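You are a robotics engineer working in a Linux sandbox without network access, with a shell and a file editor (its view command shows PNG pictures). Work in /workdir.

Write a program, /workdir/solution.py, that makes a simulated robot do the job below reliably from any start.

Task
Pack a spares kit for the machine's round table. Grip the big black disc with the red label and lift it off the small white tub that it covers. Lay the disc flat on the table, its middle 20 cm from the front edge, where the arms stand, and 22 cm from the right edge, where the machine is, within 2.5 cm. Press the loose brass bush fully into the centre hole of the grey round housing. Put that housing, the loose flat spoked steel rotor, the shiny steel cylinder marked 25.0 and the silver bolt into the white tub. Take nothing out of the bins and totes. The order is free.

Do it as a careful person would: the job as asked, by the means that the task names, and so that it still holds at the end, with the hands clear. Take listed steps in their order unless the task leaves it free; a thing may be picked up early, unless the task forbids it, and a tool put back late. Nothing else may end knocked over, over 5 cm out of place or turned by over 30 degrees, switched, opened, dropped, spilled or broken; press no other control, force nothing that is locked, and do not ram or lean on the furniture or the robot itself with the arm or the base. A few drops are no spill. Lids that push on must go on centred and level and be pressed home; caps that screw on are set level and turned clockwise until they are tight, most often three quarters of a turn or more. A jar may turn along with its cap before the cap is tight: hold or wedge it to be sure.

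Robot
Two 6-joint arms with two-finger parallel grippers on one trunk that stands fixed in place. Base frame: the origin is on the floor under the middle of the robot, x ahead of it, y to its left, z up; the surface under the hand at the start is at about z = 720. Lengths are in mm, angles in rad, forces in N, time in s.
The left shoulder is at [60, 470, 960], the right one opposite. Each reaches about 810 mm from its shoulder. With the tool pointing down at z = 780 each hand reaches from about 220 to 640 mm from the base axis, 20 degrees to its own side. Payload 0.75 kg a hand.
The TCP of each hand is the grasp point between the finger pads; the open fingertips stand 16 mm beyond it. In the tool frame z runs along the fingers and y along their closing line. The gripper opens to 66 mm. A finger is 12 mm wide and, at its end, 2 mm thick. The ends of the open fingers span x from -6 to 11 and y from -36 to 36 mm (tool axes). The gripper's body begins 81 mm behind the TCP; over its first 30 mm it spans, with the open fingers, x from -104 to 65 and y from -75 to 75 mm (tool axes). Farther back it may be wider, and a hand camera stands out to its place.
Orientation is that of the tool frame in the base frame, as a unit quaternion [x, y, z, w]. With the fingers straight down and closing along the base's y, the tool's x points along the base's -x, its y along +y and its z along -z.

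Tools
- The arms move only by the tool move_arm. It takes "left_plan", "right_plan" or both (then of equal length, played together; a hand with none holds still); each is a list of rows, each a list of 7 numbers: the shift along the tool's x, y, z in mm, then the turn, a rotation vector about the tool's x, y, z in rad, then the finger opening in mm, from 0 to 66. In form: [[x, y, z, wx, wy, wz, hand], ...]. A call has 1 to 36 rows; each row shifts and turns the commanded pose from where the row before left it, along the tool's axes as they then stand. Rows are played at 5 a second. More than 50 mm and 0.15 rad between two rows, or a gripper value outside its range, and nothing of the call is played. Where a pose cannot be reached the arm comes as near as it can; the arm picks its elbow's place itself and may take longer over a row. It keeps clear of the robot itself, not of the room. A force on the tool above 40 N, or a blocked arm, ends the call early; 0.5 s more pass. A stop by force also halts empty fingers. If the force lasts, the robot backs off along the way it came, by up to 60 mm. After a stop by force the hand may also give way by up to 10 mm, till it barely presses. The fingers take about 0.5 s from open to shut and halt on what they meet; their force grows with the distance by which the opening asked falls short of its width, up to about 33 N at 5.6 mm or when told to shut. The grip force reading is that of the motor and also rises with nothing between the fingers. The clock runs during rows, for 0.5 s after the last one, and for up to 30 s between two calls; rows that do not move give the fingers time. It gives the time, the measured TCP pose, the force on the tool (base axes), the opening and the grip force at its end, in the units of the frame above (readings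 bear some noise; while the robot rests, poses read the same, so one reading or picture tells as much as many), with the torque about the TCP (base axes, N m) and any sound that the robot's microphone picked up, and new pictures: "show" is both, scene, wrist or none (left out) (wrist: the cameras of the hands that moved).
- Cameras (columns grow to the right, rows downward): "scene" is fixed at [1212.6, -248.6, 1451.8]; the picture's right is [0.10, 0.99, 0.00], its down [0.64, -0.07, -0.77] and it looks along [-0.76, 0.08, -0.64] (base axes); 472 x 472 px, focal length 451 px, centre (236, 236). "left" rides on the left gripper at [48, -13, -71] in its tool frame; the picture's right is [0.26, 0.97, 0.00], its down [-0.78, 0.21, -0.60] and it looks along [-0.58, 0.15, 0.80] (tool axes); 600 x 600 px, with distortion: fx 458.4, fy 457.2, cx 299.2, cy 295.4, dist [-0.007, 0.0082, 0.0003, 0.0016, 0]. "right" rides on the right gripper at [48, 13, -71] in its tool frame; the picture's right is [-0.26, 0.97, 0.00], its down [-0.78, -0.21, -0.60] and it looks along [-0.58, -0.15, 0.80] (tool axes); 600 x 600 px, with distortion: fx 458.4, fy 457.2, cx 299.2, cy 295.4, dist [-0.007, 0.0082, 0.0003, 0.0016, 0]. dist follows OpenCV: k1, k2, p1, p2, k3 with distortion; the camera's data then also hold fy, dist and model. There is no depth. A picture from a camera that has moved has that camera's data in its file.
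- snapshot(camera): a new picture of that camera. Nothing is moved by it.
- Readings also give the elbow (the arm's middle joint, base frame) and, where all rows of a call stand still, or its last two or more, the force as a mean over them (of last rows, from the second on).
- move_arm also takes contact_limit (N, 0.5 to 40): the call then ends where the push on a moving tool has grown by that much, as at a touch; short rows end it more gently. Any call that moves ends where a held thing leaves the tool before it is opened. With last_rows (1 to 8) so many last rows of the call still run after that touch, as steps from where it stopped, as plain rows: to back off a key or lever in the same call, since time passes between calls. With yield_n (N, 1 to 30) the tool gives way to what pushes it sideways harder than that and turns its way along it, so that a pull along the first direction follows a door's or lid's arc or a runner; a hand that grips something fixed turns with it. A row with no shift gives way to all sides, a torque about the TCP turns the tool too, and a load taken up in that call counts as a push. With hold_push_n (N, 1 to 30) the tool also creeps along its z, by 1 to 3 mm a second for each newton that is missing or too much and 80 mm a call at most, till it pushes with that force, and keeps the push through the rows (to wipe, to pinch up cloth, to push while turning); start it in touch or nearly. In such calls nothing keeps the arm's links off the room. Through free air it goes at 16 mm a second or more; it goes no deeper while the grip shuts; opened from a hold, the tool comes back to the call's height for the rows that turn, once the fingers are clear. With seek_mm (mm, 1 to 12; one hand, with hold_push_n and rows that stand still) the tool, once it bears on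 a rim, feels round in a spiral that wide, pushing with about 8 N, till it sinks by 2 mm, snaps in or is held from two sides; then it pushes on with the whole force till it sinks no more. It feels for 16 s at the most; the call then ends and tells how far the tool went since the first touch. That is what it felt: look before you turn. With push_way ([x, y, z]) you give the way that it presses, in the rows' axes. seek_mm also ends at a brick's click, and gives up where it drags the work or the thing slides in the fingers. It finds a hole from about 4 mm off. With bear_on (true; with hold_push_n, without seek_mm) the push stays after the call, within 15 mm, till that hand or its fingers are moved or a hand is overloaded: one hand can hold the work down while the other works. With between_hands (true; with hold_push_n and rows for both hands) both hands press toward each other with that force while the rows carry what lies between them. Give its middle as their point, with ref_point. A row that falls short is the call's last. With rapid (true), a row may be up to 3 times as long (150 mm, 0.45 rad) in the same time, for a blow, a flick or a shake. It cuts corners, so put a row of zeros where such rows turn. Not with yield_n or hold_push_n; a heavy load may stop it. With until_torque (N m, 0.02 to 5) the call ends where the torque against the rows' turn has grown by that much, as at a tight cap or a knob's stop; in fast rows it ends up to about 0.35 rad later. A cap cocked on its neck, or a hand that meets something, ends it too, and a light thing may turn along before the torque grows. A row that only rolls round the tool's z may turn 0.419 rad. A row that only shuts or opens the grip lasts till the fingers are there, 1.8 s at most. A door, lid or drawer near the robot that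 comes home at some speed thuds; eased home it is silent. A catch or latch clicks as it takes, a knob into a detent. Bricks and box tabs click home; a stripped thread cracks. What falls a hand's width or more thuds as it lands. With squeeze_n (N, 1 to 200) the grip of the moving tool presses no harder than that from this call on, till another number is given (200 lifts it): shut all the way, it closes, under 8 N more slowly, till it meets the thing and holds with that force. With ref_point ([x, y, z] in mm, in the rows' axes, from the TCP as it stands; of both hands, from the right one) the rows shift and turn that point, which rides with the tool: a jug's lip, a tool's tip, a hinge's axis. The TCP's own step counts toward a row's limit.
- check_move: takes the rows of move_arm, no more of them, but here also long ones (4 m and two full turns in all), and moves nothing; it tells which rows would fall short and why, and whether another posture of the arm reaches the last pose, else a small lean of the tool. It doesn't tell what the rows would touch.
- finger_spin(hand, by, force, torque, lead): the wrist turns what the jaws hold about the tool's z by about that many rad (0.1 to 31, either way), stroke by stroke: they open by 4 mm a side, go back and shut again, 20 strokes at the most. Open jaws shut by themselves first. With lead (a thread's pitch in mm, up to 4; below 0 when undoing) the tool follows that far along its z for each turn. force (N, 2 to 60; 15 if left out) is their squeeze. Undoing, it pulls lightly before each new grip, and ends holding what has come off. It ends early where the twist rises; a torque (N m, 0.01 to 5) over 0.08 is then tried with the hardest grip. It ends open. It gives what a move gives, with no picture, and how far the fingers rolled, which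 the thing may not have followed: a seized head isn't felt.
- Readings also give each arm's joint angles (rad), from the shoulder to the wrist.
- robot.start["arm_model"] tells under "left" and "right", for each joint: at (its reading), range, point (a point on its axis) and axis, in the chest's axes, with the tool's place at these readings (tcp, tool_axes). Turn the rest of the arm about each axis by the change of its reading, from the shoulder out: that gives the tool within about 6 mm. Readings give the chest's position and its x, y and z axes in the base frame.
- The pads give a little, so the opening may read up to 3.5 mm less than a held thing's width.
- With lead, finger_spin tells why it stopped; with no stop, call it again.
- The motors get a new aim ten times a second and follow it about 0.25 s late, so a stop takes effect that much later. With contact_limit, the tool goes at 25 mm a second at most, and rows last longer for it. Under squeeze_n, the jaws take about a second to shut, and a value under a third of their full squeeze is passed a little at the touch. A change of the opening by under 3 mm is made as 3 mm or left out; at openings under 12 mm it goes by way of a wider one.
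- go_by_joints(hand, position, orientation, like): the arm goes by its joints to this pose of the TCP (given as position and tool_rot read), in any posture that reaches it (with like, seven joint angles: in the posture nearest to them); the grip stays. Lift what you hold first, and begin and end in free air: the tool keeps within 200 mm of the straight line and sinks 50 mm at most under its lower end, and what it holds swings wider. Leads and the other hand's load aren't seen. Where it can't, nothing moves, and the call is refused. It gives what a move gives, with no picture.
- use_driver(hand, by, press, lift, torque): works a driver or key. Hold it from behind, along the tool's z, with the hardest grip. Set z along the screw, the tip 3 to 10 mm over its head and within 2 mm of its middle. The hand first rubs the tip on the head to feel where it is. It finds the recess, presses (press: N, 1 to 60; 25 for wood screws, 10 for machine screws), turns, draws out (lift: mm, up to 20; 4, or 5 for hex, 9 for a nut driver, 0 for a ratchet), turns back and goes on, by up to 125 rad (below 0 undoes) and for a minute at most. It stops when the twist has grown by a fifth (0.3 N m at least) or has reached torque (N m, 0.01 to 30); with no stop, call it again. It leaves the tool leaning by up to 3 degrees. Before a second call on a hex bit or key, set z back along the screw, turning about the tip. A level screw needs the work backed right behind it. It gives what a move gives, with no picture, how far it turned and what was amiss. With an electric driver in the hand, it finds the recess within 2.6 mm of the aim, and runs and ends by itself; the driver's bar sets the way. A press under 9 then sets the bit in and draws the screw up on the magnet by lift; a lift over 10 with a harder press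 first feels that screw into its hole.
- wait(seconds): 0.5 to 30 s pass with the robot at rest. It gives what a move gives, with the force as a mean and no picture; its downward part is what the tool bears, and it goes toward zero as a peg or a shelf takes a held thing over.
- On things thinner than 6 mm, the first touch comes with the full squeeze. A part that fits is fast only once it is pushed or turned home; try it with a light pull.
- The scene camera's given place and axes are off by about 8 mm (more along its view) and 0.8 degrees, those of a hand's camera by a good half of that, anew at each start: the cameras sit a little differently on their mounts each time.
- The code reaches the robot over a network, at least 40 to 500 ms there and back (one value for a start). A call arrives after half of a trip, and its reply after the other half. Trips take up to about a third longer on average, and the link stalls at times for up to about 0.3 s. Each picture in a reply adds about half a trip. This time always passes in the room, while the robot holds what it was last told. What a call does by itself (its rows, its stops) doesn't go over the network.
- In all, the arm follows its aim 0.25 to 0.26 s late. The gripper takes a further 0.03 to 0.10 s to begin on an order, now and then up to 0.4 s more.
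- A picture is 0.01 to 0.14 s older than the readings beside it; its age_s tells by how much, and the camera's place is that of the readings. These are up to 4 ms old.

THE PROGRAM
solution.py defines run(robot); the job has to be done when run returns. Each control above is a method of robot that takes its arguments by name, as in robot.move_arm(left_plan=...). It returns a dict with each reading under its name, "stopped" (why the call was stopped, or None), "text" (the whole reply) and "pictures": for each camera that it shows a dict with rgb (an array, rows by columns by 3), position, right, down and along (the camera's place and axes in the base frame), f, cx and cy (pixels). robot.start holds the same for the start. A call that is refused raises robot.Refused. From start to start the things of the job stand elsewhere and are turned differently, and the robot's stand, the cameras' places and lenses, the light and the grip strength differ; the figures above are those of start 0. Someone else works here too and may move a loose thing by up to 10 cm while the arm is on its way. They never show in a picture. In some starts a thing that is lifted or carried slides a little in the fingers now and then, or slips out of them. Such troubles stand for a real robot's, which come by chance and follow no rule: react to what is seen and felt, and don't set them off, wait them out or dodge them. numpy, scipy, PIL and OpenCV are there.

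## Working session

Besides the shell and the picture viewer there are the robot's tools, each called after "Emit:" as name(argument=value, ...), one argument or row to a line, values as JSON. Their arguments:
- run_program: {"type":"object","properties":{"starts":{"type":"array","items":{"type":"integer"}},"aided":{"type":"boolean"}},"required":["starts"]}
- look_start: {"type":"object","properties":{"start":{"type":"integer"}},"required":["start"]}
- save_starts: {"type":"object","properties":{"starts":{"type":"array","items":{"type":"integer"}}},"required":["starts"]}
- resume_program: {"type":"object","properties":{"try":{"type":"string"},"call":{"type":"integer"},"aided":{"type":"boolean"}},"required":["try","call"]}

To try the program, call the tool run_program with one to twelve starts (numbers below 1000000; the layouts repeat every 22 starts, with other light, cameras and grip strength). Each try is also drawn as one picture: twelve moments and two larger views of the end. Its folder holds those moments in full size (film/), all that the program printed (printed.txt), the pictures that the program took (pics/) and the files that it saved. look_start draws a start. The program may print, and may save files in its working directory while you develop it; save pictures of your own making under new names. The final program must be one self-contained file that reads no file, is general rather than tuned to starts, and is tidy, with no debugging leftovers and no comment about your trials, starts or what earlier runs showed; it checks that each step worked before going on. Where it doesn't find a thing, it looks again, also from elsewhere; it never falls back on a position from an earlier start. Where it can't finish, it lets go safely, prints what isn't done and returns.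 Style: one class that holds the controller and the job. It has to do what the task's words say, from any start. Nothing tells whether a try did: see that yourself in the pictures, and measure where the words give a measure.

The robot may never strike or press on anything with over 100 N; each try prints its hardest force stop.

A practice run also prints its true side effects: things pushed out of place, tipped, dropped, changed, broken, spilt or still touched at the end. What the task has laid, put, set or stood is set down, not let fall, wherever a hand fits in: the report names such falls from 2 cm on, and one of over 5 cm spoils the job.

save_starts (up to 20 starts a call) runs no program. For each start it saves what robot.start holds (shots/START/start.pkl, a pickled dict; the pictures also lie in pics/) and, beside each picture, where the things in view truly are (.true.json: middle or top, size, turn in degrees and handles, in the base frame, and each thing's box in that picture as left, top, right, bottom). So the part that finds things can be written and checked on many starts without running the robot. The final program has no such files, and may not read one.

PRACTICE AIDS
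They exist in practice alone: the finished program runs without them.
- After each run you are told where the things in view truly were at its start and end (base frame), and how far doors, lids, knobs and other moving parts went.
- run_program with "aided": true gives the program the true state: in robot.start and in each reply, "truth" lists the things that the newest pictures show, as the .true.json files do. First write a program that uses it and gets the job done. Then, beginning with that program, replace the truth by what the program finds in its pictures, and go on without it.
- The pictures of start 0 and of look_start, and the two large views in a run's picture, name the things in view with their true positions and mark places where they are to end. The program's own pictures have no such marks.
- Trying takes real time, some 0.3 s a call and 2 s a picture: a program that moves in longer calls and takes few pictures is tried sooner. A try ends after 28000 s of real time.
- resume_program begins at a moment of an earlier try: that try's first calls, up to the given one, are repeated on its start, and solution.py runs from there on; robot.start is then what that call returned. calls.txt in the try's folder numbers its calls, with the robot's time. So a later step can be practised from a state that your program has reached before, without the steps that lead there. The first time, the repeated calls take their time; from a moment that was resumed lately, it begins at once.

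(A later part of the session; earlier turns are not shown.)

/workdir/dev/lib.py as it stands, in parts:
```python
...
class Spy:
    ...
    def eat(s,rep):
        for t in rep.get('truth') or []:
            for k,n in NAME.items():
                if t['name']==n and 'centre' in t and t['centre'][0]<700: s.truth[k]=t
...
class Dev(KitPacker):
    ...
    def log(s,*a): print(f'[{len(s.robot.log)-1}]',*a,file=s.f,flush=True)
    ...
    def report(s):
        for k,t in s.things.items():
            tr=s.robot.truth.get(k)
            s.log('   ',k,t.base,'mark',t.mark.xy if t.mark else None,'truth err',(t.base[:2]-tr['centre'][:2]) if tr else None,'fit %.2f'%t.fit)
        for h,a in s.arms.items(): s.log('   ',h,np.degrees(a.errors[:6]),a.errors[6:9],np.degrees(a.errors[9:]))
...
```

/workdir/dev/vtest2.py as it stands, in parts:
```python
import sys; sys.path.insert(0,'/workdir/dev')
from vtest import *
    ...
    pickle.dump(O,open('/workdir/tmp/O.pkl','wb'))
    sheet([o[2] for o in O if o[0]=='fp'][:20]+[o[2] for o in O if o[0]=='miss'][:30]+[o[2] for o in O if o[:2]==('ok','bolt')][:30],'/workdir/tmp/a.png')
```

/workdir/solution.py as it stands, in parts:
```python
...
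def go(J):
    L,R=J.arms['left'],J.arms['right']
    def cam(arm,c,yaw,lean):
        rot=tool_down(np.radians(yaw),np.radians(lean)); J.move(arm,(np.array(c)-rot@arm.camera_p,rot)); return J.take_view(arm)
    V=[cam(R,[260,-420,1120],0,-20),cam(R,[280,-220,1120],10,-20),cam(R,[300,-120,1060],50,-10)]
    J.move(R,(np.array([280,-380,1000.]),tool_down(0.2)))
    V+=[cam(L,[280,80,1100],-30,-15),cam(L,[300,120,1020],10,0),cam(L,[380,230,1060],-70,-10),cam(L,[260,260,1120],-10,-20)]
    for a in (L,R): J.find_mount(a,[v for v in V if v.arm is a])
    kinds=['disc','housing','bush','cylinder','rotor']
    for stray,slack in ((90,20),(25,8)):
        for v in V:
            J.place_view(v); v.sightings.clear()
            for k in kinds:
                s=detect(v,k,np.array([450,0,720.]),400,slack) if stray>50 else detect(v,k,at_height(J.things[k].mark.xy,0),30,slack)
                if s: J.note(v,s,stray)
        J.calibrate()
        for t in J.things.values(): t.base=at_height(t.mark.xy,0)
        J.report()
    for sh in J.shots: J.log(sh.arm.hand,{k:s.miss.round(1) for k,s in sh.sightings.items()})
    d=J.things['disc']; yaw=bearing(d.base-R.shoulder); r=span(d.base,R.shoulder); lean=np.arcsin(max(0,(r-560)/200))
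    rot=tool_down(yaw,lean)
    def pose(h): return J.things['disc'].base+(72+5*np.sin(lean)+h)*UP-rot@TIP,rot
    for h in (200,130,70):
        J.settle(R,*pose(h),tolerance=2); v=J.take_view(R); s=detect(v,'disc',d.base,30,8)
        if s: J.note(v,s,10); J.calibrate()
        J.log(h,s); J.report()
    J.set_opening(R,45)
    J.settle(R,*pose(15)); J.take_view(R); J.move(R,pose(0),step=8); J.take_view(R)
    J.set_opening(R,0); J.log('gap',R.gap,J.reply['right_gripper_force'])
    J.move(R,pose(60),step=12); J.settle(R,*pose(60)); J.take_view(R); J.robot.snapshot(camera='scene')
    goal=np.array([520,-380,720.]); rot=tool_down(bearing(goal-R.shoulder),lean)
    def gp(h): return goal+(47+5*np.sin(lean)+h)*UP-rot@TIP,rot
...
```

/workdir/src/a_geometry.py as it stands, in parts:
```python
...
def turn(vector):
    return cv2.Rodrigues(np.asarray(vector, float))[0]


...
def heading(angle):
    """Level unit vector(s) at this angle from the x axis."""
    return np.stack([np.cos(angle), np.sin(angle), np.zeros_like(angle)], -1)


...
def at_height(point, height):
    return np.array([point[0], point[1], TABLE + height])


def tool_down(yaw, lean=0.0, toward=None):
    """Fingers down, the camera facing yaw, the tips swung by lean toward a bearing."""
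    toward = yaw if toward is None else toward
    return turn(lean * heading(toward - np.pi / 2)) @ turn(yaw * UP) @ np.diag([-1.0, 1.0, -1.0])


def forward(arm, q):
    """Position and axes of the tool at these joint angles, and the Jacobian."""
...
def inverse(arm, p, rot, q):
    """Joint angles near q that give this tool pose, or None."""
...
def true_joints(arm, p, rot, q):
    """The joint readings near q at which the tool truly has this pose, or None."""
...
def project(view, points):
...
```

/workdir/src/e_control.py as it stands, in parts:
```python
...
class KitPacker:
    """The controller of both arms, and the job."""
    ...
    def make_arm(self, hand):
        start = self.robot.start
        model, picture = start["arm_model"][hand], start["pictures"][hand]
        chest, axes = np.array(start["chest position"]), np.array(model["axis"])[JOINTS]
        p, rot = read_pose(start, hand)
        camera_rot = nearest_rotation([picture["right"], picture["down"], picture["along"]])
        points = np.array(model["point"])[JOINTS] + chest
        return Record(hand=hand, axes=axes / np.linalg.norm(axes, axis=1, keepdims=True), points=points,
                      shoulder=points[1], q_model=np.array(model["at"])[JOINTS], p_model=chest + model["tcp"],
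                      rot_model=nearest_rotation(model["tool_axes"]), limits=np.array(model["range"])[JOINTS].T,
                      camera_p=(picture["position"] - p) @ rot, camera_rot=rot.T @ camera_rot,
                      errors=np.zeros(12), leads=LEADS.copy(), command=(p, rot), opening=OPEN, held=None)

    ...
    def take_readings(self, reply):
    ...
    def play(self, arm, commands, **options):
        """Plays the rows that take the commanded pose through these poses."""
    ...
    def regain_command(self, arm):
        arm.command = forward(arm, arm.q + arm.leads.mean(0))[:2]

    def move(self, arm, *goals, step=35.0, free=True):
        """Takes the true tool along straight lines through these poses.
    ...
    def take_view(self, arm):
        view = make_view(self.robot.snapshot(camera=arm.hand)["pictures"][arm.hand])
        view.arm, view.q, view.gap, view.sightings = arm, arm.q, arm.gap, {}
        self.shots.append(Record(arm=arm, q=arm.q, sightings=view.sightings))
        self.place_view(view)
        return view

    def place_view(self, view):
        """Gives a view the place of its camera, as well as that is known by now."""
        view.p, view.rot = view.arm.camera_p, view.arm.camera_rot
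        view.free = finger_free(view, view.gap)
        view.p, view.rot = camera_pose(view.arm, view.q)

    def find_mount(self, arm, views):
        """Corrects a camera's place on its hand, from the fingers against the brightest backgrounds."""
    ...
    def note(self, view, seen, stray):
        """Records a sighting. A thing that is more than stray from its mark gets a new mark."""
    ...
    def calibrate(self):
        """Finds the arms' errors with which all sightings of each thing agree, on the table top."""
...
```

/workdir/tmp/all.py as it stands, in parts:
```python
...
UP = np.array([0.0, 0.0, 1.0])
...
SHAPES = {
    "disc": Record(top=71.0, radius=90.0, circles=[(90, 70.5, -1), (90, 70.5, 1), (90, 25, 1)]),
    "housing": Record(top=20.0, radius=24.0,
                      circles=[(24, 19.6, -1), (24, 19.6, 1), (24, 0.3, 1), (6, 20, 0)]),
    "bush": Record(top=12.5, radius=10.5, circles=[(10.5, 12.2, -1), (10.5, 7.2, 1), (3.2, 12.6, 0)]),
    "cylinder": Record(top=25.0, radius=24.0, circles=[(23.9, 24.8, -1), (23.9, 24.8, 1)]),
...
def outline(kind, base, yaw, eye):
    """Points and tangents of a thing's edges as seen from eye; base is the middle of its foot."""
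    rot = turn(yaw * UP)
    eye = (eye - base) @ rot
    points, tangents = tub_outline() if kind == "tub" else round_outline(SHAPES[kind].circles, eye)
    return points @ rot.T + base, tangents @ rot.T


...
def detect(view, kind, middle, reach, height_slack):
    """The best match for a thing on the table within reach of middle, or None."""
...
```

```bash
cd /workdir; cat runs/008_start0/out.txt; cat runs/008_start0/calls.txt | head -20
```

```text
[1]   mv r t 3.4 to [ 281. -433. 1037.] err [-0.9 -0.1  2. ] way [-1 -1  1 -1  1 -1] eq [-5.5 -9.3  0.9  6.6  0.4 -9.1] F [-6.1, -0.2, -3.2] el 1.92 gap 65.9
[3]   mv r t 7.0 to [ 303. -229. 1037.] err [-0.4  0.6 -0.1] way [ 1  1 -1  1  1  1] eq [ 1.6  1.7 -1.3  0.8  1.7  5.5] F [4.1, 4.2, 2.1] el 1.51 gap 65.9
[5]   mv r t 10.9 to [ 333. -102.  982.] err [ 1.5  0.2 -2.8] way [ 1  1 -1 -1 -1 -1] eq [  2.3   8.2  -3.9 -11.   -0.3   6.6] F [-4.9, -6.1, -3.5] el 1.14 gap 65.9
[7]   mv r t 15.3 to [ 280. -380. 1000.] err [0.4 0.9 1.4] way [-1 -1  1  1  0 -1] eq [ -4.3  -3.1  -2.2   8.7  -1.3 -10.3] F [0.8, 1.8, 0.2] el 2.16 gap 65.9
[8]   mv l t 18.3 to [ 309.   77. 1019.] err [ 0.2 -0.5  3. ] way [ 1  1 -1  1  1 -1] eq [ -0.2   3.  -15.2   1.7  10.9   2.9] F [3.5, -4.5, 3.7] el 0.88 gap 65.9
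[10]   mv l t 21.9 to [344. 140. 949.] err [0.6 0.9 0.8] way [-1 -1  1 -1 -1  1] eq [-2.7 -4.6  4.3  0.8 -4.1 -1.2] F [6.1, -6.2, 1.7] el 1.54 gap 65.9
[12]   mv l t 27.2 to [403. 202. 982.] err [-1.2  0.6 -3. ] way [-1  1 -1 -1  1 -1] eq [-0.4  0.3 10.   2.1 -5.4 -3.6] F [-5.8, 5.3, -5.5] el 1.31 gap 65.9
[14]   mv l t 31.6 to [ 282.  269. 1037.] err [0.1 0.4 2.6] way [-1 -1  1  1  1  1] eq [-4.4 -5.2 -3.1  4.9  3.  -3.6] F [6.2, -3.4, 3.3] el 1.68 gap 65.9
[15] mount left namespace(shift=array([ 0.76,  4.84, -0.93]), merit=np.float64(0.9666666666666667))
[15] mount right namespace(shift=array([ 2.78,  2.03, -4.49]), merit=np.float64(0.6833333333333333))
[15]     disc [ 536.09 -159.04  720.  ] mark [ 536.09 -159.04] truth err [-3.91  2.96] fit 0.50
[15]     housing [363.69 -22.74 720.  ] mark [363.69 -22.74] truth err [-5.31  2.26] fit 0.64
[15]     bush [424.41   1.32 720.  ] mark [424.41   1.32] truth err [-5.59  3.32] fit 0.99
[15]     cylinder [468.53  66.21 720.  ] mark [468.53  66.21] truth err [-6.47  4.21] fit 1.00
[15]     rotor [517.42 183.25 720.  ] mark [517.42 183.25] truth err [-10.58   7.25] fit 0.80
[15]     left [-2.13 -2.5   2.26  4.43  2.03  1.3 ] [-0.08  4.07 -7.63] [ 0.04 -0.13 -0.02]
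[15]     right [ 0.7  -0.11 -0.21  0.59  0.09  0.83] [ 0.08 -4.07  4.83] [-0.09 -0.06  0.01]
[15]     disc [ 545.16 -155.98  720.  ] mark [ 545.16 -155.98] truth err [5.16 6.02] fit 0.68
[15]     housing [370.24 -21.41 720.  ] mark [370.24 -21.41] truth err [1.24 3.59] fit 0.84
[15]     bush [431.09   3.1  720.  ] mark [431.09   3.1 ] truth err [1.09 5.1 ] fit 0.99
[15]     cylinder [474.86  68.79 720.  ] mark [474.86  68.79] truth err [-0.14  6.79] fit 0.61
[15]     rotor [525.74 183.63 720.  ] mark [525.74 183.63] truth err [-2.26  7.63] fit 0.87
[15]     left [-2.57 -0.98  0.19  4.18  3.36  1.32] [ 1.99  2.22 -2.6 ] [ 0.17 -0.04 -0.02]
[15]     right [ 1.13  0.97 -1.65 -0.77  0.12  1.09] [-1.99 -2.22  2.26] [-0.04 -0.04  0.01]
[15] right {}
[15] right {'disc': array([0.7, 0.7, 0.2])}
[15] right {'housing': array([ 0.1, -1.6, -1.7]), 'bush': array([-1.4, -1.6,  2.1]), 'cylinder': array([-2.3, -2.2,  1.8]), 'rotor': array([-0.9, -6.3,  2.9])}
[15] left {'disc': array([0.8, 1.3, 0.6]), 'housing': array([ 1.3,  0.4, -1.6]), 'bush': array([1.1, 0.9, 0.3]), 'cylinder': array([ 3.5,  0.7, -4.4])}
[15] left {'rotor': array([ 0.1, -1.8, -1. ])}
[15] left {'disc': array([-1.6,  1.3, -0.5]), 'housing': array([-1.2, -0.9, -2.4]), 'bush': array([-1.2, -0.7, -1.8]), 'cylinder': array([-2.4,  1.5,  1.5])}
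[15] left {'cylinder': array([ 14.3, -13.1,  -6.7]), 'rotor': array([ 4.3, -0.6, -5.8])}
1 3.4 s move_arm
2 3.5 s snapshot
3 7.0 s move_arm
4 7.2 s snapshot
5 10.9 s move_arm
6 11.0 s snapshot
7 15.3 s move_arm
8 18.3 s move_arm
9 18.4 s snapshot
10 21.9 s move_arm
11 22.1 s snapshot
12 27.2 s move_arm
13 27.3 s snapshot
14 31.6 s move_arm
15 31.7 s snapshot
```

```bash
cd /workdir; cat > dev/off.py <<'E'
import sys; sys.path.insert(0,'/workdir/dev')
from lib import *
class Fake:
    Refused=Exception
    def __init__(s,start): s.start=start
    def snapshot(s,camera): return s.next
def load(d):
    L=pickle.load(open(f'/workdir/runs/{d}/log.pkl','rb')); F=Fake(L[0][2]); J=Dev.__new__(Dev); J.f=sys.stdout; KitPacker.__init__(J,Spy(F)); V=[]
    for i,(n,kw,r) in enumerate(L):
        J.robot.eat(r)
        if n=='snapshot':
            if kw['camera']!='scene':
                F.next=r; v=J.take_view(J.arms[kw['camera']]); v.i=i; v.rgb=r['pictures'][kw['camera']]['rgb']; v.truth=dict(J.robot.truth); V.append(v)
        else: J.take_readings(r)
    return J,V,L
def crop(v,uv,r,pts=None,label='',n=240):
    k=n/(2*r); M=np.array([[k,0,n/2-k*uv[0]],[0,k,n/2-k*uv[1]]]); im=cv2.warpAffine(v.rgb,M,(n,n),flags=cv2.INTER_CUBIC)
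    if pts is not None:
        for u in project(v,pts): cv2.circle(im,tuple(int(round(x)) for x in M@[*u,1]),0,(255,0,0))
    cv2.putText(im,label,(2,12),0,.4,(255,255,0)); return im
def show(v,s,label='',n=240):
    pts=outline(s.kind,s.base,s.yaw,v.p)[0] if s.kind!='bolt' else s.base+7*UP+np.array([[x,y,0] for x in range(-29,30,2) for y in ((-9,9) if x<-21 else (-5,5))])@turn(s.yaw*UP).T
    return crop(v,project(v,s.base+SHAPES[s.kind].top*.7*UP),(SHAPES[s.kind].radius*1.25+6)*s.scale,pts,label+' %.2f'%s.fit,n)
def sheet(ims,f='/workdir/tmp/a.png',cols=6):
    ims=ims+[np.zeros_like(ims[0])]*(-len(ims)%cols); cv2.imwrite(f,np.vstack([np.hstack(ims[i:i+cols]) for i in range(0,len(ims),cols)])[...,::-1])
E
cat > tmp/t1.py <<'E'
import sys; sys.path.insert(0,'/workdir/dev')
from off import *
J,V,L=load('008_start0')
for a in J.arms.values(): J.find_mount(a,[v for v in V if v.arm is a])
kinds=['disc','housing','bush','cylinder','rotor']
for stray,slack in ((90,20),(25,8),(25,8)):
    ims=[]
    for v in V:
        J.place_view(v); v.sightings.clear()
        for k in kinds:
            s=detect(v,k,np.array([450,0,720.]),400,slack) if stray>50 else detect(v,k,at_height(J.things[k].mark.xy,0),30,slack)
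            if s: ims.append(show(v,s,f'{v.i} z{s.base[2]:.0f}')); J.note(v,s,stray)
    J.calibrate()
    for t in J.things.values(): t.base=at_height(t.mark.xy,0)
J.report()
sheet(ims)
E
python3 tmp/t1.py
```

```text
[7] mount left namespace(shift=array([ 0.76,  4.84, -0.93]), merit=np.float64(0.9666666666666667))
[7] mount right namespace(shift=array([ 2.78,  2.03, -4.49]), merit=np.float64(0.6833333333333333))
[7]     disc [ 548.29 -156.98  720.  ] mark [ 548.29 -156.98] truth err [8.29 5.02] fit 0.72
[7]     housing [373.47 -21.78 720.  ] mark [373.47 -21.78] truth err [4.47 3.22] fit 0.87
[7]     bush [434.37   2.45 720.  ] mark [434.37   2.45] truth err [4.37 4.45] fit 0.99
[7]     cylinder [478.24  68.05 720.  ] mark [478.24  68.05] truth err [3.24 6.05] fit 0.68
[7]     rotor [530.5  182.29 720.  ] mark [530.5  182.29] truth err [2.5  6.29] fit 0.88
[7]     left [-2.75 -0.54 -0.6   4.02  3.7   1.12] [ 2.09  1.43 -2.86] [ 0.16 -0.08 -0.01]
[7]     right [ 0.75  1.01 -1.93 -0.68  0.13  1.04] [-2.09 -1.44 -0.09] [-0.01 -0.01  0.01]
```

View /workdir/tmp/a.png

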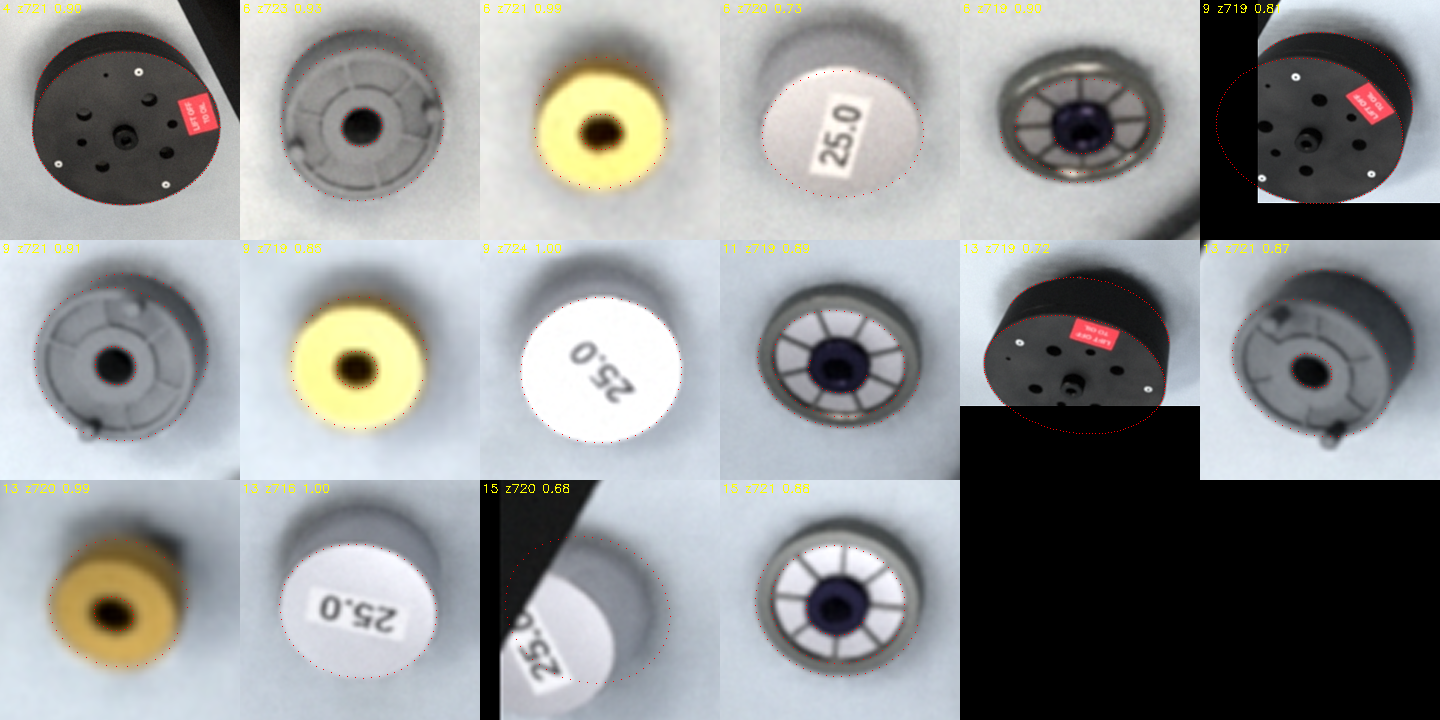

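```bash
cd /workdir; python3 - <<'E'
s=open('src/e_control.py').read()
s=s.replace('''        arm.command = forward(arm, arm.q + arm.leads.mean(0))[:2]
''','''        arm.command = p, rot = forward(arm, arm.q + arm.leads.mean(0))[:2]
        self.take_readings(self.robot.go_by_joints(
            hand=arm.hand, position=p.tolist(), orientation=Rotation.from_matrix(rot).as_quat().tolist(),
            like=self.reply[arm.hand + "_joint angles"]))
''')
open('src/e_control.py','w').write(s)
s=open('solution.py').read()
s=s.replace("    V=[cam(R","    for a in (L,R): q=a.q; J.regain_command(a); J.log('sync',1000*(a.q-q),J.reply['text'][:300])\n    V=[cam(R")
s=s.replace("((90,20),(25,8))","((90,20),(25,30))").replace("detect(v,'disc',d.base,30,8)","detect(v,'disc',d.base,30,30)")
s=s.replace("(r-560)/200))","(r-520)/200))").replace("for h in (200,130,70):","for h in (140,70):")
open('solution.py','w').write(s)
E
```

```text
(no output)
```

Emit:
run_program(
  starts=[0],
  aided=true,
)

```text
start 0: the program crashed; ended at 68 s after 34 calls; force stops 1, the hardest at 43 N; side effects: disc is still touched; picture: runs/009_start0/film.png
truly, at the start (base frame, mm): disc middle [540.0, -162.0, 773.0], turned -90.0 degrees; tall housing middle [369.0, -25.0, 735.0], turned -38.0 degrees; rotor middle [528.0, 176.0, 726.0], turned -58.0 degrees; weighing tub middle [540.0, -162.0, 750.0], turned -90.0 degrees; setting master middle [475.0, 62.0, 732.0], turned -155.0 degrees; bolt middle [365.0, -327.0, 729.0], turned 2.0 degrees; brass bush middle [430.0, -2.0, 726.0], turned -90.0 degrees; parts scale tare button middle [394.0, 263.0, 739.0], slid to -0.0 (shut 0.0, open 2.0); parts scale middle [480.0, 318.0, 729.0], turned -90.0 degrees
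truly, at the end (base frame, mm): disc middle [545.0, -159.0, 773.0], turned -89.0 degrees; tall housing middle [369.0, -25.0, 735.0], turned -38.0 degrees; rotor middle [528.0, 176.0, 726.0], turned -58.0 degrees; weighing tub middle [545.0, -159.0, 750.0], turned -89.0 degrees; setting master middle [475.0, 62.0, 732.0], turned -155.0 degrees; bolt middle [365.0, -327.0, 729.0], turned 2.0 degrees; brass bush middle [430.0, -2.0, 726.0], turned -90.0 degrees; parts scale tare button middle [394.0, 263.0, 739.0], slid to -0.0 (shut 0.0, open 2.0); parts scale middle [480.0, 318.0, 729.0], turned -90.0 degrees; rotor middle [918.0, -190.0, 730.0], turned -65.0 degrees; rotor middle [918.0, -250.0, 730.0], turned -40.0 degrees; rotor middle [918.0, -130.0, 730.0], turned -90.0 degrees; bin middle [950.0, -190.0, 800.0], turned -90.0 degrees
truly, parts that move: parts scale tare button slides from 0 (shut) to 2 (open) mm: -0 at the start, -0 to -0 on the way, -0 at the end
Traceback (most recent call last):
  File "solution.py", line 5, in run
    try: go(J)
         ~~^^^
  File "solution.py", line 35, in go
    J.settle(R,*pose(15)); J.take_view(R); J.move(R,pose(0),step=8); J.take_view(R)
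                                           ~~~~~~^^^^^^^^^^^^^^^^^^
  File "/workdir/tmp/all.py", line 600, in move
    self.play(arm, commands + commands[-1:] * 2 + [slack] * 2)
    ~~~~~~~~~^^^^^^^^^^^^^^^^^^^^^^^^^^^^^^^^^^^^^^^^^^^^^^^^^
  File "/workdir/tmp/all.py", line 573, in play
    raise Setback(f"the {arm.hand} arm was stopped: {reason}")
lib.Setback: the right arm was stopped: stopped in row 5 (right hand): the force on the tool passed its limit at 43 N (the readings are from after the stop); the commanded pose is now the measured one
```

```bash
cd /workdir; cat runs/009_start0/out.txt | cut -c1-250
```

```text
[1] sync [-0.31  2.28  4.28  0.94 -0.98  1.68] t: 0.8
left_position: [347.2, 69.0, 984.4]
left_tool_rot: [0.0, 1.0, 0.008, -0.005]
left_contact_force: [-6.9, 9.2, -1.9]
left_wrist_torque: [-0.37, -0.2, 0.02]
left_finger_gap: 65.9
left_gripper_force: 0.0
left_joint angles: [0.949, 0.506, 0.0, 1.098, 0.0, 1.559, 0.948]
left_elbow: [175.1, 310.0, 1
[2] sync [-0.22  0.44  2.52 -0.   -2.96 -0.22] t: 1.7
left_position: [347.3, 69.1, 983.4]
left_tool_rot: [0.0, 1.0, 0.01, -0.006]
left_contact_force: [-5.2, 7.3, 0.4]
left_wrist_torque: [-0.03, 0.08, -0.01]
left_finger_gap: 65.9
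left_gripper_force: 0.1
left_joint angles: [0.949, 0.508, 0.0, 1.098, 0.0, 1.559, 0.948]
left_elbow: [175.0, 309.0, 11
[3]   mv r t 5.1 to [ 281. -433. 1037.] err [-1.5  0.  -1.2] way [-1 -1  1 -1  1 -1] eq [ 2.  -1.   6.3 -1.1 -0.2 -0.2] F [-7.0, -0.2, -1.5] el 1.92 gap 65.9
[5]   mv r t 8.8 to [ 303. -229. 1037.] err [-0.9 -0.2 -6.5] way [ 1  1 -1  1  1  1] eq [ 1.6 14.1  7.6 -0.7  1.2  1.1] F [-5.3, -4.0, -6.0] el 1.51 gap 65.9
[7]   mv r t 12.4 to [ 333. -102.  982.] err [ 1.2  0.6 -6.2] way [ 1  1 -1 -1 -1 -1] eq [-1.5 17.4 -6.6  0.2  2.8  2.3] F [-2.4, -3.6, -3.4] el 1.14 gap 65.9
[9]   mv r t 16.8 to [ 280. -380. 1000.] err [ 0.2 -0.1 -0.1] way [-1 -1  1  1  0 -1] eq [-2.1  4.6 -3.3  1.7  4.5 -4.8] F [3.5, 3.0, 0.6] el 2.16 gap 65.9
[10]   mv l t 19.8 to [ 309.   77. 1019.] err [-0.4 -0.8 -9.6] way [ 1  1 -1  1  1 -1] eq [ 0.8 20.7  0.8  2.3  3.1  2.6] F [-13.0, 18.3, -10.3] el 0.88 gap 65.9
[12]   mv l t 23.4 to [344. 140. 949.] err [-1.   1.5 -8.6] way [-1 -1  1 -1 -1  1] eq [ 0.6 15.3  6.9 -2.5 -1.8  1.1] F [2.6, -2.5, -3.4] el 1.54 gap 65.9
[14]   mv l t 28.7 to [403. 202. 982.] err [-0.1  0.7 -5.6] way [-1  1 -1 -1  1 -1] eq [-1.6 10.3  3.9  0.8 -1.2 -3.1] F [-2.2, 3.1, -3.1] el 1.31 gap 65.9
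[16]   mv l t 33.1 to [ 282.  269. 1037.] err [-0.7  0.8  1.2] way [-1 -1  1  1  1  1] eq [ 0.4 -6.   2.2 -1.7  0.2  0.3] F [3.5, -2.4, 3.1] el 1.68 gap 65.9
[17] mount left namespace(shift=array([ 0.76,  4.84, -0.9 ]), merit=np.float64(0.9666666666666667))
[17] mount right namespace(shift=array([ 2.79,  2.04, -4.53]), merit=np.float64(0.6666666666666666))
[17]     disc [ 541.07 -168.87  720.  ] mark [ 541.07 -168.87] truth err [ 1.07 -6.87] fit 0.57
[17]     housing [367.96 -30.42 720.  ] mark [367.96 -30.42] truth err [-1.04 -5.42] fit 0.77
[17]     bush [430.33  -3.97 720.  ] mark [430.33  -3.97] truth err [ 0.33 -1.97] fit 0.99
[17]     cylinder [474.74  62.04 720.  ] mark [474.74  62.04] truth err [-0.26  0.04] fit 1.00
[17]     rotor [526.11 178.72 720.  ] mark [526.11 178.72] truth err [-1.89  2.72] fit 0.78
[17]     left [-2.17 -3.14  1.61  4.19  2.08  0.94] [  0.2    5.22 -14.83] [ 0.19 -0.03 -0.01]
[17]     right [ 1.37 -0.58  1.   -1.1  -1.    1.58] [-0.2  -5.22  4.72] [-0.08 -0.08  0.02]
[17]     disc [ 500.08 -181.66  720.  ] mark [ 500.08 -181.66] truth err [-39.92 -19.66] fit 0.68
[17]     housing [340.68 -44.07 720.  ] mark [340.68 -44.07] truth err [-28.32 -19.07] fit 0.85
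[17]     bush [402.45 -22.34 720.  ] mark [402.45 -22.34] truth err [-27.55 -20.34] fit 0.97
[17]     cylinder [446.93  41.14 720.  ] mark [446.93  41.14] truth err [-28.07 -20.86] fit 0.64
[17]     rotor [495.47 157.94 720.  ] mark [495.47 157.94] truth err [-32.53 -18.06] fit 0.84
[17]     left [ 0.14 -2.9   4.1   4.76  0.57  1.49] [-0.9  -7.49 -2.91] [-0.3   0.11 -0.03]
[17]     right [ 3.07 -4.99  2.68 -1.04  5.64  3.5 ] [0.9  7.49 0.65] [0.17 0.21 0.04]
[17] right {}
[17] right {'disc': array([ 4. ,  1.1, -7.3])}
[17] right {'disc': array([-0.9,  0.1,  3. ]), 'housing': array([  7.7,   7.3, -26.7]), 'bush': array([-6.9, -5.7, 17.4]), 'cylinder': array([ 31.3,  22. , -35.4]), 'rotor': array([ 4.5,  4.7, -3.8])}
[17] left {'housing': array([0.8, 1.3, 2.4]), 'bush': array([-12.4,  10.8,  37.9]), 'cylinder': array([ 6.4, -0.2, -9.4])}
[17] left {'rotor': array([-4.8, -1. ,  4.5])}
[17] left {'disc': array([-8.6,  6.9,  1.2]), 'housing': array([0.5, 0.4, 2.1]), 'bush': array([-0.3,  5.6,  8.9]), 'cylinder': array([  8.8, -15.6, -27.9])}
[17] left {'rotor': array([-2.9,  0.8,  1.9])}
[18]   mv r t 45.0 to [ 502. -180.  949.] err [-0.4  1.3 -2.2] way [ 1  1 -1  1  1 -1] eq [ 2.2  4.4 -0.4  1.  -1.6  2.1] F [10.8, 7.7, 4.4] el 1.01 gap 65.9
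[19]   mv r t 46.8 to [ 502. -180.  949.] err [-1.5 -1.4 -3.6] way [-1 -1  1 -1  1 -1] eq [-1.6  5.3  2.8  2.1  6.5 -3.7] F [-14.3, -9.2, -3.7] el 1.01 gap 65.9
[20]   mv r t 48.6 to [ 502. -180.  949.] err [ 0.2  0.  -3.3] way [ 1 -1 -1 -1 -1  1] eq [ 0.7  6.5 -0.2 -2.5 -1.1  3.1] F [-2.4, -0.5, -0.8] el 1.01 gap 65.9
[21]   mv r t 50.4 to [ 502. -180.  949.] err [-0.7  0.3 -3. ] way [-1 -1  0  1  1 -1] eq [ 1.2  6.7 -1.9  0.4  3.8  3.1] F [-0.5, 0.2, -1.4] el 1.01 gap 65.9
[22]   mv r t 52.2 to [ 502. -180.  949.] err [-0.1 -0.5 -3.5] way [-1 -1  1 -1 -1 -1] eq [ 0.2  4.3  4.1 -2.4 -3.1  2.6] F [-2.4, -1.1, -2.1] el 1.01 gap 65.9
[23] 140 None
[23]     disc [ 500.08 -181.66  720.  ] mark [ 500.08 -181.66] truth err [-39.92 -19.66] fit 0.68
[23]     housing [340.68 -44.07 720.  ] mark [340.68 -44.07] truth err [-28.32 -19.07] fit 0.85
[23]     bush [402.45 -22.34 720.  ] mark [402.45 -22.34] truth err [-27.55 -20.34] fit 0.97
[23]     cylinder [446.93  41.14 720.  ] mark [446.93  41.14] truth err [-28.07 -20.86] fit 0.64
[23]     rotor [495.47 157.94 720.  ] mark [495.47 157.94] truth err [-32.53 -18.06] fit 0.84
[23]     left [ 0.14 -2.9   4.1   4.76  0.57  1.49] [-0.9  -7.49 -2.91] [-0.3   0.11 -0.03]
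[23]     right [ 3.07 -4.99  2.68 -1.04  5.64  3.5 ] [0.9  7.49 0.65] [0.17 0.21 0.04]
[24]   mv r t 54.7 to [ 502. -180.  879.] err [ 1.4  0.6 -0.2] way [ 0  1  1  1 -1 -1] eq [-0.1  3.5 -5.4 -1.2 -1.1 -1.1] F [7.1, 3.3, 0.9] el 1.15 gap 65.9
[25] 70 None
[25]     disc [ 500.08 -181.66  720.  ] mark [ 500.08 -181.66] truth err [-39.92 -19.66] fit 0.68
[25]     housing [340.68 -44.07 720.  ] mark [340.68 -44.07] truth err [-28.32 -19.07] fit 0.85
[25]     bush [402.45 -22.34 720.  ] mark [402.45 -22.34] truth err [-27.55 -20.34] fit 0.97
[25]     cylinder [446.93  41.14 720.  ] mark [446.93  41.14] truth err [-28.07 -20.86] fit 0.64
[25]     rotor [495.47 157.94 720.  ] mark [495.47 157.94] truth err [-32.53 -18.06] fit 0.84
[25]     left [ 0.14 -2.9   4.1   4.76  0.57  1.49] [-0.9  -7.49 -2.91] [-0.3   0.11 -0.03]
[25]     right [ 3.07 -4.99  2.68 -1.04  5.64  3.5 ] [0.9  7.49 0.65] [0.17 0.21 0.04]
[27]   mv r t 58.3 to [ 502. -180.  824.] err [ 3.3  2.1 15.1] way [ 0  1  1  1 -1  1] eq [  0.1 -22.9 -11.   -0.3  12.4  -1.1] F [-15.8, -8.2, 8.5] el 1.22 gap 44.9
[28]   mv r t 60.2 to [ 502. -180.  824.] err [ 4.3  2.3 14.7] way [ 0  1  1  1 -1  1] eq [  0.4 -27.2  -1.2  -3.6  -4.8   4.4] F [-10.5, -6.4, 11.1] el 1.22 gap 44.9
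[29]   mv r t 62.1 to [ 502. -180.  824.] err [ 4.2  2.1 14.7] way [-1  1  1  1  1 -1] eq [ -0.4 -25.1  -5.3  -1.8   1.2  -7.4] F [-10.4, -6.8, 12.2] el 1.22 gap 44.9
[30]   mv r t 63.9 to [ 502. -180.  824.] err [ 4.4  2.3 14.5] way [ 1  1  1  1 -1  1] eq [  0.2 -26.6  -1.7  -3.1  -4.9  -2.4] F [8.8, 4.5, 15.5] el 1.22 gap 44.9
[31]   mv r t 65.7 to [ 502. -180.  824.] err [ 4.4  2.2 14.4] way [0 1 1 1 1 1] eq [ -0.  -26.6  -1.3  -3.1  -5.3  -2.6] F [-3.1, -2.0, 18.4] el 1.22 gap 44.9
```

```bash
cd /workdir; cat > solution.py <<'E'
import sys; sys.path.insert(0,'/workdir/dev')
from lib import *
def run(robot):
    J=Dev(robot); D=[]; rng=np.random.default_rng(int(abs(robot.start['left_position'][0])*10))
    try:
        for a in J.arms.values(): J.regain_command(a)
        for a in J.arms.values():
            sg=1 if a.hand=='left' else -1
            def cmd(q,tag,n=1,q0=None):
                cs=[forward(a,q)[:2]] if q0 is None else [forward(a,q0+(q-q0)*s)[:2] for s in np.sin(np.arange(1,n+1)/n*np.pi/2)**2]
                J.play(a,cs+cs[-1:]*2); D.append(dict(hand=a.hand,tag=tag,qc=q.copy(),q=a.q.copy(),F=J.reply[a.hand+'_contact_force'],jac=forward(a,a.q)[2],t=J.reply['t']))
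            qc=inverse(a,*a.command,a.q)
            for i in range(16):
                for _ in range(100):
                    r=rng.uniform(330,660); b=-sg*rng.uniform(0.1,0.9); lean=rng.uniform(-0.1,0.55)
                    p=at_height(a.shoulder+r*heading(b),rng.uniform(170,230)); q=true_joints(a,p,tool_down(b+rng.uniform(-.7,.7),lean),qc)
                    if q is not None and q[2]>0.75 and p[0]<580 and p[1]*sg>0: break
                cmd(q,'long',14,qc); qc=q
                for k in range(2):
                    d=rng.choice([-1,1],6)*np.array([.03,.05,.05,.03,.04,.03]); d[1:3]=np.array([[.05,-.05],[-.05,.05]])[k]
                    cmd(qc+d,'short',5,qc); qc=qc+d
                    if i%4==0: J.take_readings(robot.wait(seconds=3)); D.append(dict(D[-1],tag='wait',q=a.q.copy(),t=J.reply['t']))
                if i in (5,11):
                    for d in [1]*14+[-1]*14:
                        qc=qc+d*np.array([.0008,.004,.002,.001,.001,.0005]); cmd(qc,'stair')
            J.move(a,(np.array([280,sg*380,1000.]),tool_down(0)))
    finally: pickle.dump(D,open('D.pkl','wb'))
E
```

```text
(no output)
```

Emit:
run_program(
  starts=[0,1,2],
  aided=true,
)

```text
start 0: the program ran to its end; ended at 455 s after 228 calls; force stops 0; side effects: none; picture: runs/010_start0/film.png
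truly, at the start (base frame, mm): disc middle [540.0, -162.0, 773.0], turned -90.0 degrees; tall housing middle [369.0, -25.0, 735.0], turned -38.0 degrees; rotor middle [528.0, 176.0, 726.0], turned -58.0 degrees; weighing tub middle [540.0, -162.0, 750.0], turned -90.0 degrees; setting master middle [475.0, 62.0, 732.0], turned -155.0 degrees; bolt middle [365.0, -327.0, 729.0], turned 2.0 degrees; brass bush middle [430.0, -2.0, 726.0], turned -90.0 degrees; parts scale tare button middle [394.0, 263.0, 739.0], slid to -0.0 (shut 0.0, open 2.0); parts scale middle [480.0, 318.0, 729.0], turned -90.0 degrees
truly, at the end (base frame, mm): disc middle [540.0, -162.0, 773.0], turned -90.0 degrees; tall housing middle [369.0, -25.0, 735.0], turned -38.0 degrees; rotor middle [528.0, 176.0, 726.0], turned -58.0 degrees; setting master middle [475.0, 62.0, 732.0], turned -155.0 degrees; bolt middle [365.0, -327.0, 729.0], turned 2.0 degrees; parts scale tare button middle [394.0, 263.0, 739.0], slid to -0.0 (shut 0.0, open 2.0); parts scale middle [480.0, 318.0, 729.0], turned -90.0 degrees
truly, parts that move: parts scale tare button slides from 0 (shut) to 2 (open) mm: -0 at the start, -0 to -0 on the way, -0 at the end

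start 1: the program ran to its end; ended at 538 s after 228 calls; force stops 0; side effects: none; picture: runs/010_start1/film.png
truly, at the start (base frame, mm): disc middle [592.0, -100.0, 773.0], turned -90.0 degrees; stores table top [520.0, -150.0, 720.0], turned -90.0 degrees; tall housing middle [377.0, -123.0, 735.0], turned -162.0 degrees; rotor middle [657.0, 174.0, 726.0], turned -120.0 degrees; weighing tub middle [592.0, -100.0, 750.0], turned -90.0 degrees; setting master middle [536.0, 125.0, 732.0], turned 164.0 degrees; bolt middle [451.0, -191.0, 729.0], turned 65.0 degrees; brass bush middle [482.0, 60.0, 726.0], turned -90.0 degrees; parts scale tare button middle [446.0, 325.0, 739.0], slid to -0.0 (shut 0.0, open 2.0)
truly, at the end (base frame, mm): disc middle [592.0, -100.0, 773.0], turned -90.0 degrees; stores table top [520.0, -150.0, 720.0], turned -90.0 degrees; tall housing middle [377.0, -123.0, 735.0], turned -162.0 degrees; rotor middle [657.0, 174.0, 726.0], turned -120.0 degrees; weighing tub middle [592.0, -100.0, 750.0], turned -90.0 degrees; setting master middle [536.0, 125.0, 732.0], turned 164.0 degrees; bolt middle [451.0, -191.0, 729.0], turned 65.0 degrees; parts scale tare button middle [446.0, 325.0, 739.0], slid to -0.0 (shut 0.0, open 2.0); parts scale middle [532.0, 380.0, 729.0], turned -90.0 degrees; batch card middle [420.0, 640.0, 720.0], turned -90.0 degrees
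truly, parts that move: parts scale tare button slides from 0 (shut) to 2 (open) mm: -0 at the start, -0 to -0 on the way, -0 at the end

start 2: the program ran to its end; ended at 446 s after 228 calls; force stops 0; side effects: none; picture: runs/010_start2/film.png
truly, at the start (base frame, mm): disc middle [522.0, 0.0, 773.0], turned -90.0 degrees; stores table top [320.0, -50.0, 720.0], turned -90.0 degrees; tall housing middle [324.0, 77.0, 735.0], turned -18.0 degrees; rotor middle [323.0, 299.0, 726.0], turned 15.0 degrees; weighing tub middle [522.0, 0.0, 750.0], turned -90.0 degrees; setting master middle [495.0, 266.0, 732.0], turned 134.0 degrees; bolt middle [402.0, 32.0, 729.0], turned -117.0 degrees; brass bush middle [412.0, 160.0, 726.0], turned -90.0 degrees; rotor middle [718.0, -90.0, 730.0], turned -65.0 degrees; parts scale tare button middle [376.0, 425.0, 739.0], slid to -0.0 (shut 0.0, open 2.0); bin middle [750.0, -90.0, 800.0], turned -90.0 degrees; rotor middle [718.0, -150.0, 730.0], turned -40.0 degrees
truly, at the end (base frame, mm): disc middle [522.0, 0.0, 773.0], turned -90.0 degrees; stores table top [320.0, -50.0, 720.0], turned -90.0 degrees; tall housing middle [324.0, 77.0, 735.0], turned -18.0 degrees; rotor middle [323.0, 299.0, 726.0], turned 15.0 degrees; weighing tub middle [522.0, 0.0, 750.0], turned -90.0 degrees; setting master middle [495.0, 266.0, 732.0], turned 134.0 degrees; bolt middle [402.0, 32.0, 729.0], turned -117.0 degrees; parts scale tare button middle [376.0, 425.0, 739.0], slid to -0.0 (shut 0.0, open 2.0); parts scale middle [462.0, 480.0, 729.0], turned -90.0 degrees; brass bush middle [412.0, 160.0, 726.0], turned -90.0 degrees
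truly, parts that move: parts scale tare button slides from 0 (shut) to 2 (open) mm: -0 at the start, -0 to -0 on the way, -0 at the end; machine cleaner bottle trigger turns from 0 (shut) to 20 (open) degrees: -0 at the start, -0 to -0 on the way, -0 at the end
```

```bash
cd /workdir; cat > dev/plot.py <<'E'
import numpy as np, cv2
COL=[(0,0,220),(220,0,0),(0,150,0),(0,160,200),(200,0,200),(90,90,90)]
def plot(series,title='',w=420,h=300,line=False):
    im=np.full((h,w,3),255,np.uint8); X=np.concatenate([s[0] for s in series]); Y=np.concatenate([s[1] for s in series])
    x0,x1,y0,y1=X.min(),X.max()+1e-9,Y.min(),Y.max()+1e-9
    f=lambda x,y:(int(40+(x-x0)/(x1-x0)*(w-50)),int(h-20-(y-y0)/(y1-y0)*(h-40)))
    for y in np.linspace(y0,y1,5): cv2.line(im,f(x0,y),f(x1,y),(225,)*3); cv2.putText(im,'%.3g'%y,(0,f(x0,y)[1]),0,.35,(0,0,0))
    for x in np.linspace(x0,x1,5): cv2.putText(im,'%.3g'%x,(f(x,y0)[0]-15,h-5),0,.35,(0,0,0))
    for k,(x,y) in enumerate(series):
        P=[f(a,b) for a,b in zip(x,y)]
        for p in P: cv2.circle(im,p,2,COL[k%6],-1)
        if line: cv2.polylines(im,[np.array(P)],False,COL[k%6])
    cv2.putText(im,title,(45,12),0,.45,(0,0,0)); return im
def grid(ims,cols,f='/workdir/tmp/a.png'):
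    ims=ims+[np.full_like(ims[0],255)]*(-len(ims)%cols); cv2.imwrite(f,np.vstack([np.hstack(ims[i:i+cols]) for i in range(0,len(ims),cols)]))
E
cat > tmp/t2.py <<'E'
import sys; sys.path.insert(0,'/workdir/dev')
from plot import *; import pickle
np.set_printoptions(suppress=True,linewidth=220,precision=1)
ims=[]
for s in (0,1,2):
    D=pickle.load(open(f'/workdir/runs/010_start{s}/D.pkl','rb'))
    for j in (1,2):
        ser=[]
        for h in ('left','right'):
            for sg in (1,-1):
                P=[(abs(d['jac'][2,j]),1000*(d['q'][j]-d['qc'][j])) for p,d in zip(D,D[1:]) if d['hand']==h==p['hand'] and d['tag'] in('long','short') and sg*(d['q'][j]-p['q'][j])>.002]
                ser.append(np.array(P).T)
        ims.append(plot(ser,f's{s} j{j} q-cmd vs lever (L+,L-,R+,R-)'))
    ser=[]
    for h in ('left','right'):
        S=[d for d in D if d['hand']==h and d['tag']=='stair']
        for k in (0,28): ser.append(np.array([[1000*(d['qc'][1]-S[k]['qc'][1]),1000*(d['q'][1]-S[k]['qc'][1])] for d in S[k:k+28]]).T)
    ims.append(plot(ser,'stair shoulder',line=True))
    for p,d in zip(D,D[1:]):
        if d['tag']=='wait' and s==0 and d['hand']=='left': print('wait',1000*(p['q']-p['qc']),1000*(d['q']-p['q']))
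    for j in (0,3,4,5):
        print(s,j,[ '%s%+d %.1f±%.1f'%(h[0],sg,np.mean(P),np.std(P)) for h in ('left','right') for sg in (1,-1) for P in [[1000*(d['q'][j]-d['qc'][j]) for p,d in zip(D,D[1:]) if d['hand']==h==p['hand'] and d['tag'] in('long','short') and sg*(d['q'][j]-p['q'][j])>.002]]])
grid(ims,3)
E
python3 tmp/t2.py
```

```text
wait [ 4.1  0.2 16.7 -3.  -5.2  0.3] [-0.1  0.7 -3.7 -1.1  1.3  0.5]
wait [ 3.3 34.6 -5.3  2.   8.5 -0.6] [-0.5 -1.6  2.   0.2 -0.5 -0.5]
wait [-3.3  4.4 13.9 -2.1 -3.4 -3.8] [ 1.6 -0.  -1.7 -3.1 -2.2  3.3]
wait [ 2.2 32.1 -2.3 -2.1 -5.9  3.4] [-0.2 -1.4  2.1  0.2  1.3 -0.3]
wait [-2.2  2.5 14.6  3.1 -6.9  2.9] [ 1.5  0.6 -3.7 -2.3  1.1  1.7]
wait [-2.9 34.4 -3.6 -1.1 -5.3 -0.8] [ 1.3 -1.8  2.3  0.1  1.4  1.3]
wait [-2.7 13.4  2.   0.4 15.8  3.6] [ 0.8  1.  -3.5 -0.5 -1.4 -1.9]
wait [ 1.6 52.5 -6.3 -0.8  7.  -1.9] [-0.6 -2.1  2.6  0.1 -0.7  0.9]
0 0 ['l+1 -2.4±1.5', 'l-1 2.9±1.6', 'r+1 -1.8±1.7', 'r-1 2.8±1.3']
0 3 ['l+1 -4.0±4.2', 'l-1 0.8±3.0', 'r+1 -3.5±2.7', 'r-1 2.6±4.6']
0 4 ['l+1 -2.5±4.0', 'l-1 7.8±4.6', 'r+1 -0.8±2.6', 'r-1 5.2±3.9']
0 5 ['l+1 -1.9±3.4', 'l-1 2.5±4.0', 'r+1 -1.4±4.2', 'r-1 3.5±3.7']
1 0 ['l+1 -0.5±2.1', 'l-1 3.9±1.4', 'r+1 -1.8±2.1', 'r-1 1.8±2.8']
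1 3 ['l+1 -3.6±2.4', 'l-1 1.2±2.7', 'r+1 -4.7±3.5', 'r-1 0.8±4.1']
1 4 ['l+1 -3.5±5.2', 'l-1 4.5±2.6', 'r+1 -2.5±4.0', 'r-1 3.2±5.3']
1 5 ['l+1 0.6±4.0', 'l-1 5.4±3.4', 'r+1 -1.0±5.2', 'r-1 3.4±5.5']
2 0 ['l+1 -3.2±1.5', 'l-1 0.6±1.6', 'r+1 -1.9±1.3', 'r-1 3.0±1.3']
2 3 ['l+1 -0.4±2.3', 'l-1 2.9±3.5', 'r+1 -3.7±2.1', 'r-1 1.6±2.5']
2 4 ['l+1 -3.8±2.7', 'l-1 2.3±3.7', 'r+1 -7.1±3.8', 'r-1 3.8±3.4']
2 5 ['l+1 -5.2±4.2', 'l-1 1.4±3.6', 'r+1 -2.3±2.4', 'r-1 3.5±2.8']
```

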